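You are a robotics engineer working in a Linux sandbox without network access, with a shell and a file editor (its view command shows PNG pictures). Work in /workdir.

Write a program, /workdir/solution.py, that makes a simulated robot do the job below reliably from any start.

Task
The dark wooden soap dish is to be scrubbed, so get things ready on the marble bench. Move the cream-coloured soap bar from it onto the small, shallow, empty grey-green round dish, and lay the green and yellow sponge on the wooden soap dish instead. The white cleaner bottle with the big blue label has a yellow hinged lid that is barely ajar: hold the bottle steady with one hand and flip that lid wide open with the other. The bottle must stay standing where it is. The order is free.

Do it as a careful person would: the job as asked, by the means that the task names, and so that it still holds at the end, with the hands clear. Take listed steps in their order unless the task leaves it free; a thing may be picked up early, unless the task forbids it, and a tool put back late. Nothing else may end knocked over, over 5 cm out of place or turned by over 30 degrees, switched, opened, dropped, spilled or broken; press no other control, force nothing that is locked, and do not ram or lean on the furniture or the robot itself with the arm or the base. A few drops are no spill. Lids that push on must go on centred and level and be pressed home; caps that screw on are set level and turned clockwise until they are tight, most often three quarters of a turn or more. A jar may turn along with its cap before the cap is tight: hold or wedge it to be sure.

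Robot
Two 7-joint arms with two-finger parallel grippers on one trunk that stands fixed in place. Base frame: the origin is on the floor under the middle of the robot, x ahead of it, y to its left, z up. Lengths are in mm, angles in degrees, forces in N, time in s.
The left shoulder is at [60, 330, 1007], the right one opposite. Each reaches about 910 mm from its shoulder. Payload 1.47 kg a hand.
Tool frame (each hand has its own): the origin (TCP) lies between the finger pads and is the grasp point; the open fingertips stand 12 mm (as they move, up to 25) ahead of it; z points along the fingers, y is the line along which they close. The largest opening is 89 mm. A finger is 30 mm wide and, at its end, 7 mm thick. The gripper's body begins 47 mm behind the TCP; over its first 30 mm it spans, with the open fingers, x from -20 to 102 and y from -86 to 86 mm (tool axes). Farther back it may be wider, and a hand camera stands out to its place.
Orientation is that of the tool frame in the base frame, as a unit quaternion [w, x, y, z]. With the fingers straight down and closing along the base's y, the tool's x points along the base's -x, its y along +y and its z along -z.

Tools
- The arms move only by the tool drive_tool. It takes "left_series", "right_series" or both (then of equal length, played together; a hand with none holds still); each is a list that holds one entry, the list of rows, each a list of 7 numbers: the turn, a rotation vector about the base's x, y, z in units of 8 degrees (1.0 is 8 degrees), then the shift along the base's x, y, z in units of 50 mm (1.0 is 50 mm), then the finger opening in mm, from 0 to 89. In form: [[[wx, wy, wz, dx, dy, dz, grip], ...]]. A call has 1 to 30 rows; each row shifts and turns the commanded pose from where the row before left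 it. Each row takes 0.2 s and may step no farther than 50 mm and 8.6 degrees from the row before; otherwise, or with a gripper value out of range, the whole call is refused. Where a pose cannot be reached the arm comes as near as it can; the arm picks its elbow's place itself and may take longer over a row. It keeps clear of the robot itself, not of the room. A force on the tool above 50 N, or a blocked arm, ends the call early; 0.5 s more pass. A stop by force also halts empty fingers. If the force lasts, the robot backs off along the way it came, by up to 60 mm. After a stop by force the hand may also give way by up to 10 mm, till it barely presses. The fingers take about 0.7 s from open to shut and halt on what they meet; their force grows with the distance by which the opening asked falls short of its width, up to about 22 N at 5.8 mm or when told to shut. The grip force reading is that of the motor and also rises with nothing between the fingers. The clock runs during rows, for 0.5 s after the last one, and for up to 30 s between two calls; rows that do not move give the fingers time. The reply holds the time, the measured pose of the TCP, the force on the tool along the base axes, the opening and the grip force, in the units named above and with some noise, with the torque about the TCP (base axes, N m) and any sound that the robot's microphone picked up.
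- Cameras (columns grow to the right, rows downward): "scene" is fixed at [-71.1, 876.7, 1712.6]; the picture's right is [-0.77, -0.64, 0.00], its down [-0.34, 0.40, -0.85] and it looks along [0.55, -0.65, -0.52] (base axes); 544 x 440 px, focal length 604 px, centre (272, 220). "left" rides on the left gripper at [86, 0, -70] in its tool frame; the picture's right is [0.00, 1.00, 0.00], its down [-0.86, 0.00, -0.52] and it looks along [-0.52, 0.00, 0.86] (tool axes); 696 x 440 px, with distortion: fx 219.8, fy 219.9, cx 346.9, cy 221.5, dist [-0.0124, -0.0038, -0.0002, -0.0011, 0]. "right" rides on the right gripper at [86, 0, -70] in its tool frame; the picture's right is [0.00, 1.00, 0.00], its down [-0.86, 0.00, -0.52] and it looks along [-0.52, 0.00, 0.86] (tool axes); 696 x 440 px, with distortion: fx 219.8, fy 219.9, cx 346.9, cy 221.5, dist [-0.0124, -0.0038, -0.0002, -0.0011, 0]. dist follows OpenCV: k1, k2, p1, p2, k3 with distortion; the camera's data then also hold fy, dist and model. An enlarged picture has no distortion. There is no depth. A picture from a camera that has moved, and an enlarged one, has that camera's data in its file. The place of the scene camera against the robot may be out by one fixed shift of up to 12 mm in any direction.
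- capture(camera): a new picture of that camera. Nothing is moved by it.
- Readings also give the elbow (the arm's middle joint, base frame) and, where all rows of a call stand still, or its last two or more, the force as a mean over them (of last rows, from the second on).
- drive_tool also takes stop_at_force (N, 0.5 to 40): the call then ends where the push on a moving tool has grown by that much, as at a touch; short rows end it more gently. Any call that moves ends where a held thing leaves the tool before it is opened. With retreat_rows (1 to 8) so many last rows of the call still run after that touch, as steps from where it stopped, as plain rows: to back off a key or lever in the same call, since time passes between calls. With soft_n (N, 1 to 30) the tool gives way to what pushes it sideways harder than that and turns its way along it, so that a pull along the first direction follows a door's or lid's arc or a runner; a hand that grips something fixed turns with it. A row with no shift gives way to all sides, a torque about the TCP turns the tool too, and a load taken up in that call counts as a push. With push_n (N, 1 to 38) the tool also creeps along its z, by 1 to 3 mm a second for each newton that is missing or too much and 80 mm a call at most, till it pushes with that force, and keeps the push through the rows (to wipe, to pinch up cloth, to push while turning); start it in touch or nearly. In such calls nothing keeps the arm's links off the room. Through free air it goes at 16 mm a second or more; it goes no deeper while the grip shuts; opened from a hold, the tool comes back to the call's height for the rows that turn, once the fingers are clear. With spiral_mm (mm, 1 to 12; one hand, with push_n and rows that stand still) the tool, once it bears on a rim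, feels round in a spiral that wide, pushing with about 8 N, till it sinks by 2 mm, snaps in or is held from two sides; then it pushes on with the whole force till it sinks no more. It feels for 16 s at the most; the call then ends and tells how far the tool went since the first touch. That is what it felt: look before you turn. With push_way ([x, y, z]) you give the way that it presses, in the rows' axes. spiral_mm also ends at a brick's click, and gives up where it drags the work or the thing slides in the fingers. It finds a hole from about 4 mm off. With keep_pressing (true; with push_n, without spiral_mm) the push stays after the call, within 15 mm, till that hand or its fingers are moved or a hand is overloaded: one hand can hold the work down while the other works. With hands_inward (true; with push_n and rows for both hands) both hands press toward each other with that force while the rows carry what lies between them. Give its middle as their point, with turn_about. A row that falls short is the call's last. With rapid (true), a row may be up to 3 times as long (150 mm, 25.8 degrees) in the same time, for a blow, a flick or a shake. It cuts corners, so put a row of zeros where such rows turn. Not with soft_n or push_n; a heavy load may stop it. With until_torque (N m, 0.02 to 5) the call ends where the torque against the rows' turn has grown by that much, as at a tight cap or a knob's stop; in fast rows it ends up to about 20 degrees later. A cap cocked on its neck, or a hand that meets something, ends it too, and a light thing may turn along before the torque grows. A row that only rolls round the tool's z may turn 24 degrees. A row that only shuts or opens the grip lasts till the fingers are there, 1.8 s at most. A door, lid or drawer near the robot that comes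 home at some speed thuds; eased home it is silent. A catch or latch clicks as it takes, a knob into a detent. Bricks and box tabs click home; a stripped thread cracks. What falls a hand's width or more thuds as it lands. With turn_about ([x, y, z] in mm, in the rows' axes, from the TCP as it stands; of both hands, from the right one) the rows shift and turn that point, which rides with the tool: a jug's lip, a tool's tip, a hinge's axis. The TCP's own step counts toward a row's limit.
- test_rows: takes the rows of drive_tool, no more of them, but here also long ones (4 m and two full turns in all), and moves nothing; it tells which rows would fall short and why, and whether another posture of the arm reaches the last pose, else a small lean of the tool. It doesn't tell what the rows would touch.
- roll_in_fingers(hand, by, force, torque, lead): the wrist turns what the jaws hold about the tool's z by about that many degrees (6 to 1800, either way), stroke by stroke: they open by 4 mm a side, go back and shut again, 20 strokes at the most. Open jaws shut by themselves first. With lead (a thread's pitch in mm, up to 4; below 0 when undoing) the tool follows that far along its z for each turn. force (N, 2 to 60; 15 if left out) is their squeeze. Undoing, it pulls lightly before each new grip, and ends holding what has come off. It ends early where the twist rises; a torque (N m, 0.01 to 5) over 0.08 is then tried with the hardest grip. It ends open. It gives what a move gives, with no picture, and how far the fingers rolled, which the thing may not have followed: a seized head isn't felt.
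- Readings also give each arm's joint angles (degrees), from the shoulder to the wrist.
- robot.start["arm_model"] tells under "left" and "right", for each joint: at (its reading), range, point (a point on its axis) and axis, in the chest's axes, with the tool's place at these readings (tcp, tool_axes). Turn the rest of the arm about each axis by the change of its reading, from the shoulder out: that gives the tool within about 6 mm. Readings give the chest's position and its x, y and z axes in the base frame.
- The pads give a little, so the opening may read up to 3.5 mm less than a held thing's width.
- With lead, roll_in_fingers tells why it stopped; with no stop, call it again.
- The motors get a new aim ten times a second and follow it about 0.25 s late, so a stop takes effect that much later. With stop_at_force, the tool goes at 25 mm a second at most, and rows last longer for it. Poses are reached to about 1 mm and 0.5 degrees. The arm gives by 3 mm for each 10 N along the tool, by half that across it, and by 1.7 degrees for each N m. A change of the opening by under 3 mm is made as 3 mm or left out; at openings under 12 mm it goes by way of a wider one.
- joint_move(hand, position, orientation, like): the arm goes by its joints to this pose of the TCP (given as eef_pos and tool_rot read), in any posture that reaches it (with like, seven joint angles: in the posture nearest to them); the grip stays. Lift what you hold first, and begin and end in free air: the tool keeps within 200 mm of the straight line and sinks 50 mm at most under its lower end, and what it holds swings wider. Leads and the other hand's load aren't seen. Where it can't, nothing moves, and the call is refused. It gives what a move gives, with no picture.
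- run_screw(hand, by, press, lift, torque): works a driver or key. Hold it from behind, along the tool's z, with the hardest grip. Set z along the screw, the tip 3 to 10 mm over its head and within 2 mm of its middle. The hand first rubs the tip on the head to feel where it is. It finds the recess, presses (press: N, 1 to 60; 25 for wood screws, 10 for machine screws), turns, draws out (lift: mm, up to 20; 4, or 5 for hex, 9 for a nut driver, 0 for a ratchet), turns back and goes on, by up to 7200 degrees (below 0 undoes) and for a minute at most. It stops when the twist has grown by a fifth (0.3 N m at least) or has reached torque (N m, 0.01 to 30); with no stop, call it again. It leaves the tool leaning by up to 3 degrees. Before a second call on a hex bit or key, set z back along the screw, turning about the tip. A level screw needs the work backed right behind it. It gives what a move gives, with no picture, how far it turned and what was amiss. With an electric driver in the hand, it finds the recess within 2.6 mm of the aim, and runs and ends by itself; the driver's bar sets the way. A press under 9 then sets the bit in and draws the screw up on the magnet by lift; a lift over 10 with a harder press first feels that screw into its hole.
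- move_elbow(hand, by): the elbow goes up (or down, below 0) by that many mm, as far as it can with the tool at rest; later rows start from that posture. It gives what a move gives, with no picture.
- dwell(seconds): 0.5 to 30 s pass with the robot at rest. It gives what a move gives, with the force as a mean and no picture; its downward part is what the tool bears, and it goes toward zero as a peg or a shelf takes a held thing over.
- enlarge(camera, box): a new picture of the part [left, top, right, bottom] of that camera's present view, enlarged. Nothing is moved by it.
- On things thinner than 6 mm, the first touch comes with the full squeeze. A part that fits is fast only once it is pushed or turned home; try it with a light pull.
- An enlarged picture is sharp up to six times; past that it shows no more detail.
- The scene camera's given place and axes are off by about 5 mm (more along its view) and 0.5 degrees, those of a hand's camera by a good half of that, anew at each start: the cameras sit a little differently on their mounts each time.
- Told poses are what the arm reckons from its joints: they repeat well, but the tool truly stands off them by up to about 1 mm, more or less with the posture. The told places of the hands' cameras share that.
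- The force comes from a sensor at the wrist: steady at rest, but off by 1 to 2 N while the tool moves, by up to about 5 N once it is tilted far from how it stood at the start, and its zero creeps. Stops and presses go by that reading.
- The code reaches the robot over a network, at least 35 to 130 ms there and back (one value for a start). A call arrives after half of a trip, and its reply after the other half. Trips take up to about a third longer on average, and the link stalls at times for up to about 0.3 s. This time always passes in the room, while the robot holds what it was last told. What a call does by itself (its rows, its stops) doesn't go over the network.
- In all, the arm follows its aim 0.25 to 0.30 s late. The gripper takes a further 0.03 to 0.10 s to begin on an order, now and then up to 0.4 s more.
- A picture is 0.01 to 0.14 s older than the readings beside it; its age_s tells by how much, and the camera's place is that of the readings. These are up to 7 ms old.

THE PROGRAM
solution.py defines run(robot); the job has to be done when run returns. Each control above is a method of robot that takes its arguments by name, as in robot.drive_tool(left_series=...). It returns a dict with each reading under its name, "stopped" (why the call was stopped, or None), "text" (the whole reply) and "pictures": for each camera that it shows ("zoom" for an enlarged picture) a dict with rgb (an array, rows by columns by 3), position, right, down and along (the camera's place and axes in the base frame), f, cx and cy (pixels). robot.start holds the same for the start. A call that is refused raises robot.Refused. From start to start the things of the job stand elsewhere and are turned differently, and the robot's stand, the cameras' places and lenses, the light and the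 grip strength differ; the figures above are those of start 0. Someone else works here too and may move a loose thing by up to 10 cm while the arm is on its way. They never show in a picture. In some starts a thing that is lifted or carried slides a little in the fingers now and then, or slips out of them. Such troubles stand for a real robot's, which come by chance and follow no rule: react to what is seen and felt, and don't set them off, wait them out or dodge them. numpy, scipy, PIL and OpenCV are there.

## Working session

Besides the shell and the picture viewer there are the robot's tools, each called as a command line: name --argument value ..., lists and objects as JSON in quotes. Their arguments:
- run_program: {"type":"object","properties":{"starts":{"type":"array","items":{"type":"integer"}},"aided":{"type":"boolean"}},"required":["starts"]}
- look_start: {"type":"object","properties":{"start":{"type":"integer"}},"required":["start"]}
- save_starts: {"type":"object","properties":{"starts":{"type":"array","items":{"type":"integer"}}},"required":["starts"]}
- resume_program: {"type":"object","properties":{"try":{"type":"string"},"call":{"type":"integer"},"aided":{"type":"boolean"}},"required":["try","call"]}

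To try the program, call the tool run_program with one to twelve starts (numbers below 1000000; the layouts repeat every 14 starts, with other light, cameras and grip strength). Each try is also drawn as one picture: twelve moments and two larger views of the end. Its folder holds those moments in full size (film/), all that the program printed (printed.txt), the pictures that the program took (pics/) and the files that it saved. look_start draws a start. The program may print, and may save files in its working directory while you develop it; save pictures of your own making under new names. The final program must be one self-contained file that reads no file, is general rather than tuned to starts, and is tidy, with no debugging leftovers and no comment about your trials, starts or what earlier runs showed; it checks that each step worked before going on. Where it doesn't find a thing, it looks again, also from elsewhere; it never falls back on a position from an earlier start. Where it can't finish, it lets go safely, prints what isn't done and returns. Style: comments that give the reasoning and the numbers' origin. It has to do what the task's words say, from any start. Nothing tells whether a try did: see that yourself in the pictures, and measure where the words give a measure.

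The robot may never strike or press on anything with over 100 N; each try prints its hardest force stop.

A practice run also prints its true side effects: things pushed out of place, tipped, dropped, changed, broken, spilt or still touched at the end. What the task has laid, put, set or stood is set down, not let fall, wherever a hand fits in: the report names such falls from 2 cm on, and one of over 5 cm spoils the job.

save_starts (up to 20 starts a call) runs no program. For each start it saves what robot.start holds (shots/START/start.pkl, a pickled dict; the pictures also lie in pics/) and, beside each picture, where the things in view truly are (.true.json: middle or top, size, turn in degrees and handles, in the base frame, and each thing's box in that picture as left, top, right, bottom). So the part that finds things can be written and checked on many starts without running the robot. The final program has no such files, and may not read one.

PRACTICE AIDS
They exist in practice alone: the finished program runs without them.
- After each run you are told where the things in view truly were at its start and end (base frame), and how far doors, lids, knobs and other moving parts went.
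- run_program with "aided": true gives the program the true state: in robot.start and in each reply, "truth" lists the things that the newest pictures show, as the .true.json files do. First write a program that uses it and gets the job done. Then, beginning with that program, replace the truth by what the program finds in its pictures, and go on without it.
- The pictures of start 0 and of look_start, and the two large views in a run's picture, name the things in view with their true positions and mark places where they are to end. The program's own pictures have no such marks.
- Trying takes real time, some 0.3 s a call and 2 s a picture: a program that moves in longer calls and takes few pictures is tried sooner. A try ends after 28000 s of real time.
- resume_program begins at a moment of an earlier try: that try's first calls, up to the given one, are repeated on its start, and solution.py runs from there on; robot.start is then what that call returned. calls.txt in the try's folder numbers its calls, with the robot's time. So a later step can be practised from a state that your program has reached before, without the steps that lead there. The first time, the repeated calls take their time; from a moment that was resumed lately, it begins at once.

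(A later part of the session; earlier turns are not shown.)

```bash
cd /workdir && wc -l src/*.py && cat src/a_head.py src/b_arm.py
```

```text
  116 src/a_head.py
  121 src/b_arm.py
  343 src/c_plan.py
  377 src/d_see.py
  450 src/e_act.py
 1407 total
"""Soap onto the round dish, sponge onto the soap dish, and the cleaner's lid flipped open.

Lengths are in mm, angles in degrees, forces in N; poses are 4 x 4 matrices in the base frame.
"""
from copy import copy
from dataclasses import dataclass, replace

import cv2
import numpy as np
from scipy import ndimage
from scipy.spatial.transform import Rotation

HANDS = ("left", "right")
OTHER = {"left": "right", "right": "left"}
SIDE = {"left": 1, "right": -1}

# The workplace and the things, as measured in enlarged pictures.
BENCH_Z = 840.0                      # height of the marble top
SIZE = {                             # length, width, height
    "soap": (92.0, 67.0, 34.0),
    "sponge": (93.0, 63.0, 32.0),
    "tray": (103.0, 78.0, 10.0),     # the dark wooden soap dish
    "dish": (87.0, 87.0, 20.0),      # the grey-green round dish
    "bottle": (46.0, 80.0, 205.0),   # its "length" runs from the hinge to the lid's tab
}
SEAT = {"tray": 5.0, "dish": 20.0}   # a load lies on the tray's floor, but on the dish's rim
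CAP_RADIUS = 20.0
HINGE_HEIGHT = 207.0                 # over the bench, at the back of the cap
LID_STOP = 150.0                     # the lid's angle when it is wide open

OPEN = 89.0                          # the widest opening of the fingers
# The openings asked to hold a load: the full force on the slippery soap, about 6 N on the sponge.
SQUEEZE = {"soap": 55.0, "sponge": 42.0}

RANDOM = np.random.default_rng(0)    # for the planners' samples


class Retry(Exception):
    """A step did not go as planned; the hands are to be freed and the bench looked at anew."""


@dataclass
class Thing:
    name: str
    x: float
    y: float
    z: float                         # of its underside
    yaw: float                       # direction of its length
    lid: float = 0.0                 # the bottle's lid angle

    @property
    def pose(self):
        return pose([self.x, self.y, self.z], about("z", self.yaw))

    def distance(self, other):
        return float(np.hypot(self.x - other.x, self.y - other.y))


# ---------------------------------------------------------------- geometry

def about(axis, angle):
    """Rotation matrices about a base axis, for one angle or an array of them."""
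    angle = np.radians(np.asarray(angle, float))
    vectors = angle.reshape(-1, 1) * np.eye(3)["xyz".index(axis)]
    return Rotation.from_rotvec(vectors).as_matrix().reshape(angle.shape + (3, 3))


def vector(x, y, z):
    return np.stack(np.broadcast_arrays(x, y, z), -1).astype(float)


def pose(position=(0, 0, 0), rotation=np.eye(3)):
    position = np.asarray(position, float)
    out = np.zeros(np.broadcast_shapes(position.shape[:-1], rotation.shape[:-2]) + (4, 4))
    out[..., :3, :3], out[..., :3, 3], out[..., 3, 3] = rotation, position, 1
    return out


def aim(azimuth, pitch, roll=0):
    """A tool that points toward azimuth and down by pitch; at roll 0 its camera is on top."""
    return about("z", azimuth) @ about("y", 90 + np.asarray(pitch)) @ about("z", 180 + np.asarray(roll))


def raised(poses, by):
    return pose(vector(0, 0, by)) @ poses


def backed(poses, by):
    """The same poses drawn back along the fingers."""
    return poses @ pose(vector(0, 0, -np.asarray(by)))


def carried(poses, points):
    """Points given in the frame of each pose, in the base frame."""
    return np.asarray(points, float) @ np.swapaxes(poses[..., :3, :3], -1, -2) + poses[..., None, :3, 3]


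def wrap(angle, period=360.0):
    return (angle + period / 2) % period - period / 2


def between(a, b, steps):
    """The straight way from poses a to poses b, without a; the steps are the first axis."""
    a, b = np.broadcast_arrays(a, b)
    turn = b[..., :3, :3] @ np.swapaxes(a[..., :3, :3], -1, -2)
    turn = Rotation.from_matrix(turn.reshape(-1, 3, 3)).as_rotvec()
    return np.array([
        pose(a[..., :3, 3] + s * (b[..., :3, 3] - a[..., :3, 3]),
             Rotation.from_rotvec(s * turn).as_matrix().reshape(a.shape[:-2] + (3, 3)) @ a[..., :3, :3])
        for s in np.arange(1, steps + 1) / steps])


def combinations(*choices):
    return [grid.ravel() for grid in np.meshgrid(*choices, indexing="ij")]


# ---------------------------------------------------------------- the robot's body

def fingertip(opening):
    """How far the fingertips stand ahead of the TCP: 25 shut, 20.5 at 60 mm, 12 wide open."""
    return 25 - 13 * (opening / OPEN) ** 2.7


def finger_balls(opening):
    """Balls (x, y, z, radius; tool frame) that cover the two finger plates."""
    return np.array([(x, side * (opening / 2 + 6), fingertip(opening) - back, 8)
                     for side in (-1, 1) for x in (-8, 8) for back in (7, 19, 31)])


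def hand_balls(opening):
    """Balls that cover the rest of the hand, whose outline was taken with the other hand's camera."""
    tip = fingertip(opening)
    balls = [(0, side * (opening / 2 + out), tip - back, 13)                  # knuckles
             for side in (-1, 1) for out, back in ((13, 44), (24, 60), (30, 76))]
    balls += [(x, y, -57, 13) for x in (-14, 14) for y in (-38, -13, 13, 38)]   # palm
    balls += [(0, y, z, r) for y in (-22, 22) for z, r in ((-82, 32), (-118, 36))]
    balls += [(0, 0, -155, 43), (0, 0, -200, 46), (0, 0, -250, 52)]           # flange and last link
    balls += [(-42, 0, -100, 30)]                                             # box under the body
    balls += [(90, 0, -81, 21), (62, 0, -102, 12)]                            # camera and its stalk
    return np.array(balls)


def load_balls(name):
    """Balls that cover the soap or the sponge, in its own frame."""
    length, width, height = SIZE[name]
    r = height / 2
    return np.array([(x * (length / 2 - r + 3), y * (width / 2 - r + 3), r, r)
                     for x in (-1, 0, 1) for y in (-1, 1)])


def placed(poses, balls):
    centres = carried(poses, balls[:, :3])
    return np.concatenate([centres, np.broadcast_to(balls[:, 3:], centres.shape[:-1] + (1,))], -1)


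class Arm:
    """Kinematics of one arm, for many postures at once."""

    def __init__(self, start, hand):
        model = start["arm_model"][hand]
        origin, axes = np.array(start["chest position"]), np.array(start["chest axes"])
        self.side = SIDE[hand]
        self.zero = np.array(model["at"])
        self.points = np.array(model["point"]) @ axes + origin
        self.axes = np.array(model["axis"]) @ axes
        self.axes /= np.linalg.norm(self.axes, axis=1, keepdims=True)
        self.tool = pose(np.array(model["tcp"]) @ axes + origin,
                         Rotation.from_matrix((np.array(model["tool_axes"]) @ axes).T).as_matrix())
        # Stay 6 degrees off the stops, short of a straight elbow (joint 4 at 23), and with the
        # wrist (joint 6) bent so little that the camera cannot meet the forearm.
        self.low, self.high = np.array(model["range"]).T + [[6], [-6]]
        self.low[3], self.high[3], self.high[5] = 40, 160, 105

    def chain(self, q):
        """Tool poses, and a point and the direction of each joint's axis."""
        angle = np.radians(q - self.zero)[..., None, None]
        rotation, shift = np.broadcast_to(np.eye(3), q.shape[:-1] + (3, 3)), 0
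        points, axes = [], []
        for i in range(7):
            points.append(rotation @ self.points[i] + shift)
            axes.append(rotation @ self.axes[i])
            k, a = np.cross(np.eye(3), self.axes[i]), angle[..., i, :, :]
            rotation = rotation @ (np.eye(3) + np.sin(a) * k + (1 - np.cos(a)) * (k @ k))
            shift = points[i] - rotation @ self.points[i]
        return pose(shift, rotation) @ self.tool, np.stack(points, -2), np.stack(axes, -2)

    def solve(self, goals, q, steps, free=np.ones(7)):
        """Least-change steps toward the goals, which is how drive_tool moves the joints too."""
        lever = 200.0                # a radian of turn weighs as much as this many mm
        for _ in range(steps):
            tool, points, axes = self.chain(q)
            twist = np.cross(tool[:, :3, :3], goals[..., :3, :3], axis=-2).sum(-1) / 2
            miss = np.concatenate([goals[..., :3, 3] - tool[:, :3, 3], lever * twist], -1)
            rates = np.concatenate([np.cross(axes, tool[:, None, :3, 3] - points), lever * axes], -1)
            rates = rates * free[:, None]
            change = np.degrees(rates @ np.linalg.solve(
                rates.transpose(0, 2, 1) @ rates + 100 * np.eye(6), miss[..., None]))[..., 0]
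            q = q + change * 30 / np.maximum(30, np.abs(change).max(1, keepdims=True))
        facing = (tool[:, :3, :3] * goals[..., :3, :3]).sum((-1, -2)) > 2.9
        return q, facing & (np.linalg.norm(miss, axis=1) < 2)

    def allowed(self, q):
        return ((q >= self.low) & (q <= self.high)).all(-1)

    def postures(self, goals):
        """Elbow-up postures for the goals: the wrist bent either way, the elbow swung or not.

        Returns the index of the goal and the joint angles of each posture found.
        """
        index, swing, bend = combinations(np.arange(len(goals)), (-35, 0, 35), (-1, 1))
        goals = goals[index]
        wrist = backed(goals, 250)[:, :2, 3] - self.points[0, :2]
        q = np.zeros((len(index), 7))
        q[:, 0] = -self.side * np.degrees(np.arctan2(wrist[:, 1], wrist[:, 0])) - swing
        q[:, 1:4] = vector(15, swing, 100)
        # Seed the wrist with the z-y-z angles from the straight wrist to the goal.
        straight = self.chain(q)[0][:, :3, :3]
        r = straight.transpose(0, 2, 1) @ goals[:, :3, :3]
        q[:, 4] = -self.side * np.degrees(np.arctan2(-bend * r[:, 1, 2], -bend * r[:, 0, 2]))
        q[:, 5] = bend * np.degrees(np.arccos(np.clip(r[:, 2, 2], -1, 1)))
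        q[:, 6] = -self.side * np.degrees(np.arctan2(-bend * r[:, 2, 1], bend * r[:, 2, 0]))
        q, reached = self.solve(goals, q, 14, free=np.array([1, 1, 0, 1, 1, 1, 1]))
        q[:, [4, 6]] = wrap(q[:, [4, 6]])
        good = reached & self.allowed(q)
        return index[good], q[good]

    def balls(self, q, opening):
        """Balls that cover the arm and hand, and those of the fingers apart."""
        tool, points, _ = self.chain(q)
        shoulder, elbow, wrist = points[..., 0, :], points[..., 3, :], points[..., 5, :]
        centres = [(shoulder + elbow) / 2] + [elbow + s * (wrist - elbow) for s in np.linspace(0, 1, 7)]
        centres = np.stack(centres, -2)
        radii = np.array([70, 80, 70, 62, 58, 58, 60, 64.0])[:, None]
        links = np.concatenate([centres, np.broadcast_to(radii, centres.shape[:-1] + (1,))], -1)
        return np.concatenate([links, placed(tool, hand_balls(opening))], -2), placed(tool, finger_balls(opening))
```

```bash
cd /workdir && cat src/d_see.py
```

```text
# ---------------------------------------------------------------- seeing

# A hand's camera on its tool, from the robot's description.
MOUNT = pose([86, 0, -70], np.array([[0, 1, 0], [-0.856, 0, -0.517], [-0.517, 0, 0.856]]).T)


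def circle(count):
    angle = np.arange(count) * 2 * np.pi / count
    return np.stack([np.cos(angle), np.sin(angle)], -1)


def mean_seen(values, axis):
    """The mean over what is in sight (not NaN); 0 where nothing is."""
    return np.nansum(values, axis) / np.maximum(np.isfinite(values).sum(axis), 1)


def climb(score, best, step, levels):
    """Pattern search: the best of a grid of five values a parameter, then of one half as wide."""
    grid = np.array(combinations(*len(step) * [(0, -1, 1, -2, 2)])).T * step
    for level in range(levels):
        trials = best + grid / 2 ** level
        best = trials[score(trials, step[0] / 2 ** level).argmax()]
    return best


class View:
    """A picture of a hand's camera, which truly stands off its told place by shift (its own axes).

    Colours are kept as logarithms, so that their differences are the same under any exposure
    and colour cast, and as three tints: brightness, green over red and green over blue.
    """

    def __init__(self, picture, shift):
        rgb, self.f = picture["rgb"], picture["f"]
        self.centre = np.array([picture["cx"], picture["cy"]]) - 0.5
        if picture.get("dist") is not None:
            lens = np.array([[self.f, 0, self.centre[0]], [0, picture["fy"], self.centre[1]], [0, 0, 1]])
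            rgb = cv2.undistort(rgb, lens, np.array(picture["dist"]))
        self.axes = np.array([picture[axis] for axis in ("right", "down", "along")])
        self.origin = picture["position"] + shift @ self.axes
        colour = np.log(cv2.GaussianBlur(rgb.astype(np.float32), (0, 0), 0.8) + 8)
        self.tints = colour @ np.float32([[1 / 3, 1 / 3, 1 / 3], [-1, 1, 0], [0, 1, -1]]).T

    def depth(self, points):
        return (points - self.origin) @ self.axes[2]

    def project(self, points):
        local = (points - self.origin) @ self.axes.T
        return self.centre + self.f * local[..., :2] / np.maximum(local[..., 2:], 1)

    def sample(self, image, points):
        """The image's values at points (two or more axes of them); NaN outside the picture."""
        pixels = self.project(points).astype(np.float32).reshape(-1, points.shape[-2], 2)
        values = cv2.remap(image, pixels, None, cv2.INTER_LINEAR, borderValue=(np.nan,) * 3)
        return values.reshape(points.shape[:-1] + image.shape[2:])

    def rise(self, image, edges, outward, band):
        """How much higher the image is just inside the edges than just outside them."""
        band = max(band, 1.2 * self.depth(edges.reshape(-1, 3)[0]) / self.f)
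        return self.sample(image, edges - band * outward) - self.sample(image, edges + band * outward)

    def without(self, things=(), balls=()):
        """This view with the pixels that the things and balls take up blanked out (NaN)."""
        corners = np.array(combinations(*3 * [(-0.5, 0.5)])).T
        shapes = [carried(thing.pose, centre + corners * np.add(size, 6))
                  for thing in things for _, centre, size in boxes(thing)]
        for ball in balls:
            ray = ball[:3] - self.origin
            side = np.cross(ray, self.axes[2] + 0.01)
            across = np.array([side, np.cross(ray, side)])
            across /= np.linalg.norm(across, axis=1, keepdims=True)
            shapes.append(ball[:3] + 1.1 * ball[3] * circle(12) @ across)
        view = copy(self)
        view.tints = self.tints.copy()
        for points in shapes:
            pixels = self.project(points[self.depth(points) > 10]).astype(np.int32)
            if len(pixels):
                cv2.fillConvexPoly(view.tints, cv2.convexHull(pixels), (np.nan,) * 3)
        return view


def camera_shift(view, opening):
    """How far a hand's camera is off its told place, from its fingers before the light marble.

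    Also returns the share of the fingers' outline that stood out.
    """
    tool = pose(view.origin, view.axes.T) @ np.linalg.inv(MOUNT)
    tip, pad, along = fingertip(opening), opening / 2, np.linspace(0, 1, 12)[:, None]
    edges, outward = [], []
    for side in (-1, 1):
        # The plate's edges that make its outline: ends, and the outward direction.
        for start, end, out in (((15.5, pad + 6.5, tip - 2), (15.5, pad + 6.5, tip - 10), (0, 1, 0)),
                                ((15.5, pad + 2, tip), (15.5, pad + 5.5, tip), (0.8, 0, 0.6)),
                                ((11, pad, tip), (-11, pad, tip), (0, -1, 0)),
                                ((-15.5, pad, tip - 5), (-15.5, pad, tip - 26), (0, -1, 0))):
            edges.append((start + along * np.subtract(end, start)) * [1, side, 1])
            outward.append(np.tile(np.multiply(out, [1, side, 1]), (12, 1)))
    edges, outward = carried(tool, np.concatenate(edges)), np.concatenate(outward) @ tool[:3, :3].T
    darkness = -view.tints[..., 0]

    def score(shifts, band):
        rise = view.rise(darkness, edges - (shifts @ view.axes)[:, None], outward, band)
        return np.nan_to_num(np.tanh(1.5 * np.maximum(rise, 0))).mean(1)

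    shift = climb(score, np.zeros(3), [2.5, 2.5, 2.5], 5)
    # The plates' rounded edges bias this by a constant, measured on things at known places.
    return shift + [0, 0.5, -2.4], score(shift[None], 1)[0]


class Bench:
    """The bench top as a grid: its front edge, its views against the marble, and its clutter."""
    CELL = 4.0
    LEVELS = np.arange(4, 240, 8)    # heights at which clutter is looked for

    def __init__(self, views):
        # The front edge is where the dark floor gives way to the light marble.
        x, y = np.arange(400.0, 700, 2), np.arange(-300.0, 301, 10)
        bright = np.hstack([view.sample(view.tints, vector(x[:, None], y, BENCH_Z))[..., 0] for view in views])
        self.front = x[ndimage.gaussian_filter1d(np.nanmedian(bright, 1), 4, order=1).argmax()]
        self.x, self.y = np.meshgrid(self.front + np.arange(12, 520, self.CELL),
                                     np.arange(-640, 640, self.CELL), indexing="ij")
        self.views = [self.against_marble(view) for view in views]
        self.distances = None

    def against_marble(self, view):
        """Light and lens shade the marble smoothly: fit a quadric to it, shunning what lies on it."""
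        def terms(pixels):
            u, v = np.moveaxis((pixels - view.centre) / view.f, -1, 0)
            return np.stack([np.ones_like(u), u, v, u * u, u * v, v * v], -1)

        points = vector(self.x, self.y, BENCH_Z)[:106:2, ::2]    # the back is too crowded
        tints = view.sample(view.tints, points)
        seen = np.isfinite(tints[..., 0])
        basis, tints = terms(view.project(points[seen])), tints[seen]
        marble = np.median(tints, 0)
        for spread in (0.3, 0.2, 0.1, 0.1, 0.07, 0.07):
            weight = 1 / (1 + (((tints - marble) * [1, 3, 3] / spread) ** 2).sum(1, keepdims=True))
            fit = np.linalg.lstsq(weight * basis, weight * tints, rcond=None)[0]
            marble = basis @ fit
        view = copy(view)
        pixels = np.moveaxis(np.indices(view.tints.shape[:2])[::-1], 0, -1)
        view.tints = (view.tints - terms(pixels) @ fit).astype(np.float32)
        return view

    def patches(self, images, z, size):
        """The three patches at height z where the images (one a view) are highest: x, y and mean."""
        layers = [view.sample(image, vector(self.x, self.y, z)) for view, image in zip(self.views, images)]
        mean = ndimage.uniform_filter(mean_seen(layers, 0), int(size / self.CELL) | 1)
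        for _ in range(3):
            best = np.unravel_index(mean.argmax(), mean.shape)
            yield self.x[best], self.y[best], mean[best]
            mean[np.hypot(self.x - self.x[best], self.y - self.y[best]) < 60] = 0

    def map_clutter(self, things):
        """Clutter may stand wherever no camera sees marble, from the bench top up."""
        points = vector(self.x, self.y, BENCH_Z + self.LEVELS[:, None, None])[:, ::2, ::2]
        votes = []
        for view in self.views:
            bright, green_red, green_blue = np.moveaxis(view.without(things).tints, -1, 0)
            # The limits let the marble's veins and most shadows pass.
            foreign = np.maximum(bright / 0.15, -bright / 0.45) ** 2 + (green_red / 0.09) ** 2 + (green_blue / 0.12) ** 2
            foreign = cv2.morphologyEx(np.float32(foreign > 1), cv2.MORPH_CLOSE, np.ones((7, 7)))
            votes.append(view.sample(np.where(np.isnan(bright), bright, foreign), points))
        # One camera alone cannot tell a height, and may be seeing a shadow: count that as low.
        taken = np.where(self.LEVELS[:, None, None] < 16, mean_seen(votes, 0), np.mean(votes, 0)) > 0.7
        self.distances = ndimage.distance_transform_edt(~np.logical_and.accumulate(taken), 8)

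    def gap(self, balls):
        """The least distance from the balls to the clutter, whose map has cells of 8 mm."""
        cells = (balls[..., [2, 0, 1]] - [BENCH_Z + self.LEVELS[0], self.x[0, 0], self.y[0, 0]]) / 8
        inside = np.clip(cells, 0, np.subtract(self.distances.shape, 1))
        distance = self.distances[tuple(np.moveaxis(np.round(inside).astype(int), -1, 0))]
        return (np.hypot(distance, 8 * np.linalg.norm(cells - inside, axis=-1)) - balls[..., 3]).min(-1)


@dataclass
class Look:
    """How a flat thing looks, as measured in pictures."""
    tints: tuple                     # of its top, against the marble's
    spread: tuple                    # by how much they may differ
    mix: tuple                       # the mix of tints in which its outline is a step of about 1
    corner: float                    # the radius of its corners
    shows: tuple                     # from and to which height it has this colour and outline


LOOKS = {
    "soap": Look((0.26, 0, 0.04), (0.12, 0.08, 0.07), (5, 0, 3), 4, (3, 32)),
    "sponge": Look((-0.85, 0.5, 0.3), (0.4, 0.15, 0.15), (0, 4, 0), 8, (25, 32)),
    "tray": Look((-0.9, -0.07, -0.02), (0.3, 0.08, 0.08), (-2, 0, 0), 5, (1, 9)),
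    "dish": Look((-0.23, 0.12, -0.02), (0.25, 0.05, 0.06), (0, 14, 0), 43.4, (8, 20)),
}


def outline(name):
    """Points round a flat thing and the outward directions at them."""
    half, corner = np.array(SIZE[name][:2]) / 2, LOOKS[name].corner
    ring = circle(96)
    ring = ring / np.abs(ring).max(1, keepdims=True) * half
    core = np.clip(ring, corner - half, half - corner)
    outward = (ring - core) / np.linalg.norm(ring - core, axis=1, keepdims=True)
    return vector(*(core + corner * outward).T, 0), vector(*outward.T, 0)


def outline_support(views, thing, trials, band):
    """Per trial (x, y, yaw) and stretch of the outline, how clear an edge lies there: up to 1.

    Half of it is for a step toward the thing's colour, half for a sharp step of any kind,
    which is what remains in a shadow. A mean along each stretch cancels the marble's veins.
    """
    look = LOOKS[thing.name]
    frames = pose(vector(trials[:, 0], trials[:, 1], thing.z), about("z", trials[:, 2]))
    points, outward = outline(thing.name)
    points, outward = carried(frames, points), outward @ np.swapaxes(frames[:, :3, :3], 1, 2)

    def support(view, heights):
        rise = view.rise(view.tints, points + vector(0, 0, heights), outward, band)
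        rise = rise.reshape(len(trials), -1, 4, 3).mean(2)
        step = np.tanh(np.maximum(rise @ look.mix, -0.3))
        return (step + np.tanh(((rise * [10, 15, 15]) ** 2).sum(-1))) / 2

    out = []
    for view in views:
        # A side that faces the camera ends at its lower edge, the others at the upper one.
        facing = ((view.origin - points) * outward).sum(-1) > 0
        found = support(view, np.where(facing, *look.shows))
        if thing.name == "soap":     # its sides may be as dull as the marble, so that only its top shows
            top = support(view, look.shows[1])
            found = 0.75 * np.fmax(found, top) + 0.25 * np.fmin(found, top)
        out.append(found)
    return np.concatenate(out, 1)


def fit_flat(views, guess, reach):
    """The best outline within reach of the guess, its mean support, and how much of it is in sight.

    With no reach the guess is only refined, by up to 7 mm and 10 degrees.
    """
    def score(trials, band):
        # A hidden stretch counts as a fair one, or fits would shun whatever hides the thing.
        return np.nan_to_num(outline_support(views, guess, trials, band), nan=0.3).mean(1)

    turns = guess.name != "dish"
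    shifts, yaws = np.arange(-reach, reach + 1, 6), np.arange(-90, 90, 10) if turns and reach else [0]
    trials = [guess.x, guess.y, guess.yaw] + np.array(combinations(shifts, shifts, yaws)).T
    fits = np.array([climb(score, trial, [2, 2, 3 * turns], 3) for trial in trials[np.argsort(-score(trials, 4))[:6]]])
    x, y, yaw = best = fits[score(fits, 1).argmax()]
    support = outline_support(views, guess, best[None], 1.5)[0]
    return replace(guess, x=x, y=y, yaw=yaw), mean_seen(support, 0), np.isfinite(support).mean() * len(views)


def find_flat(bench, name, heights, hiding):
    """The thing, lying at one of the heights, anywhere on the bench; None if it is not in sight."""
    look, views = LOOKS[name], [view.without(hiding) for view in bench.views]
    alike = [np.exp(-0.5 * (((view.tints - look.tints) / look.spread) ** 2).sum(-1), dtype=np.float32) for view in views]
    # The things score 0.7 or more, and their look-alikes on the bench 0.5 or less.
    best, least = None, 0.6
    for x, y, colour in bench.patches(alike, np.mean(heights) + SIZE[name][2], 44):
        for z in heights if colour > 0.15 else ():
            thing, support, sight = fit_flat(views, Thing(name, x, y, z, 0.0), 18)
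            score = support - 0.3 * (1 - colour) - 0.5 * max(0.9 - sight, 0)
            DEBUG("   cand", thing, round(support, 2), round(colour, 2), round(sight, 2), round(score, 2))
            if score > least:
                best, least = thing, score
    return best


def yellowness(view):
    """1 where the picture has the cap's yellow, 0 elsewhere, NaN where it is blanked out."""
    bright, green_red, green_blue = np.moveaxis(view.tints, -1, 0)
    yellow = (green_blue > 0.65) & (green_red > -0.75) & (green_red < 0)
    if yellow.any():
        # Glare leaves the lid as pale as wood, but with more red in it than the cap has elsewhere.
        red = bright + (green_blue - 2 * green_red) / 3
        red -= np.median(red[yellow])
        yellow |= (green_blue > 0.22) & (green_red < -0.05) & (red > np.maximum(0.45 - 1.1 * green_blue, -0.02))
        yellow |= ndimage.binary_fill_holes(yellow) & (red > 0)
    return np.where(np.isnan(bright), bright, yellow)


def cap_parts(bottle):
    """Corner points of the cap's collar, of the lid and of the lid's tab, as fitted to pictures."""
    def disc(x, radius, low, high):
        return np.concatenate([vector(*(circle(20) * radius + [x, 0]).T, z) for z in (low, high)])

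    lid = hinge(bottle) @ pose(rotation=about("y", -bottle.lid))
    return (carried(bottle.pose, disc(0, 19, 191, 204.5)), carried(lid, disc(CAP_RADIUS, 18.5, -2, 7.5)),
            carried(lid, np.array(combinations((38, 42.5), (-6, 6), (1, 4))).T))


def label_support(view, bottle, yaws):
    """For each yaw, how well the rims of the blue labels lie on steps from blue to white."""
    def on_body(face, y, z):         # the body's section is a superellipse
        return vector(face * 23 * (1 - np.abs(y / 40) ** 2.8) ** (1 / 2.8), y, z)

    edges, outward, normals, share = [], [], [], np.linspace(0.04, 0.96, 24)
    for face, half, low, high in ((1, 37.5, 21, 134), (-1, 34, 26, 117)):
        across, up = half * (2 * share - 1), low + (high - low) * share
        for y, z, dy, dz in ((half, up, 1, 0), (-half, up, -1, 0), (across, high, 0, 1), (across, low, 0, -1)):
            edges.append(on_body(face, y, z))
            outward.append(on_body(face, y + dy, z + dz) - edges[-1])
            normals.append(np.abs(edges[-1]) ** 1.8 * np.sign(edges[-1]) / [23 ** 2.8, 40 ** 2.8, np.inf])
    turns = about("z", yaws)
    outward, normals = ((v / np.linalg.norm(v, axis=1)[:, None]) @ np.swapaxes(turns, 1, 2)
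                        for v in (np.concatenate(outward), np.concatenate(normals)))
    edges = carried(pose([bottle.x, bottle.y, bottle.z], turns), np.concatenate(edges))
    rise = sum(view.rise(view.tints @ np.float32([0, 1, -1]), edges, outward, band) for band in (1.5, 3))
    facing = ((view.origin - edges) * normals).sum(-1) / np.linalg.norm(view.origin - edges, axis=-1)
    return np.nansum(np.tanh(1.5 * rise) * np.clip(facing / 0.2, 0, 1), 1)


class CapFit:
    """Fits the silhouette of the bottle's cap and lid to the yellow in the views."""

    def __init__(self, views, guess):
        self.windows = []
        top = np.array([guess.x, guess.y, BENCH_Z + HINGE_HEIGHT])
        for view in views:
            # A window of 170 px at 1 mm each; 1 for yellow, -1 for anything else, 0 for unknown.
            scale = view.depth(top) / view.f
            corner = view.project(top) * scale - 85
            image = np.nan_to_num(2 * yellowness(view) - 1)
            image = cv2.warpAffine(image, np.c_[np.eye(2) * scale, -corner], (170, 170))
            self.windows.append((view, scale, corner, image))

    def silhouettes(self, bottle):
        parts = cap_parts(bottle)
        for view, scale, corner, image in self.windows:
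            mask = np.zeros(image.shape, np.uint8)
            for points in parts:
                pixels = np.round((view.project(points) * scale - corner) * 16).astype(np.int32)
                cv2.fillConvexPoly(mask, cv2.convexHull(pixels), 1, shift=4)
            yield mask > 0, image

    def score(self, bottle):
        return sum(image[mask].sum() for mask, image in self.silhouettes(bottle))

    def refine(self, bottle, sizes, **steps):
        """Change x, y or one of the fields in steps at a time, for as long as the fit gains by it."""
        best = self.score(bottle)
        for size in sizes:
            before = None
            while best != before:
                before = best
                for field, step in {"x": 1, "y": 1, **steps}.items():
                    for sign in (-1, 1):
                        trial = replace(bottle, **{field: getattr(bottle, field) + sign * size * step})
                        if 0 <= trial.lid <= LID_STOP + 5 and (score := self.score(trial)) > best:
                            bottle, best = trial, score
        return bottle

    def overlap(self, bottle):
        """Intersection over union of the silhouette and the yellow next to it."""
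        both = either = 0
        for mask, image in self.silhouettes(bottle):
            nearby = ndimage.binary_dilation(mask, iterations=15)
            both += (mask & (image > 0)).sum()
            either += (mask & (image < 0)).sum() + (nearby & (image > 0)).sum()
        return both / max(either, 300)   # a sliver of under 300 mm2 proves little


def fit_bottle(views, guess):
    """The bottle whose cap is near the guess, at any yaw and lid angle; None if no cap fits there."""
    cap, fits = CapFit(views, guess), []
    for lid in (20.0, 85.0, LID_STOP):
        starts = [cap.refine(replace(guess, yaw=yaw, lid=lid), (8, 4, 2)) for yaw in np.arange(0.0, 360, 30)]
        fits += [cap.refine(start, (2, 1, 0.4), yaw=4, lid=3) for start in sorted(starts, key=cap.score)[-3:]]
    bottle = max(fits, key=cap.score)
    if bottle.lid < 60:
        # A lid that is nearly shut looks much the same from all sides; the labels tell the yaw
        # better. Each view is centred on the cap by itself, which cancels its camera's error.
        yaws = bottle.yaw + np.arange(-40.0, 41)
        support = sum(label_support(view, CapFit([view], bottle).refine(bottle, (1, 0.4)), yaws) for view in views)
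        bottle = cap.refine(replace(bottle, yaw=yaws[ndimage.gaussian_filter1d(support, 2).argmax()]), (1, 0.4), lid=3)
    DEBUG("   bottle", bottle, round(cap.overlap(bottle), 2))
    return bottle if cap.overlap(bottle) > 0.6 else None
```

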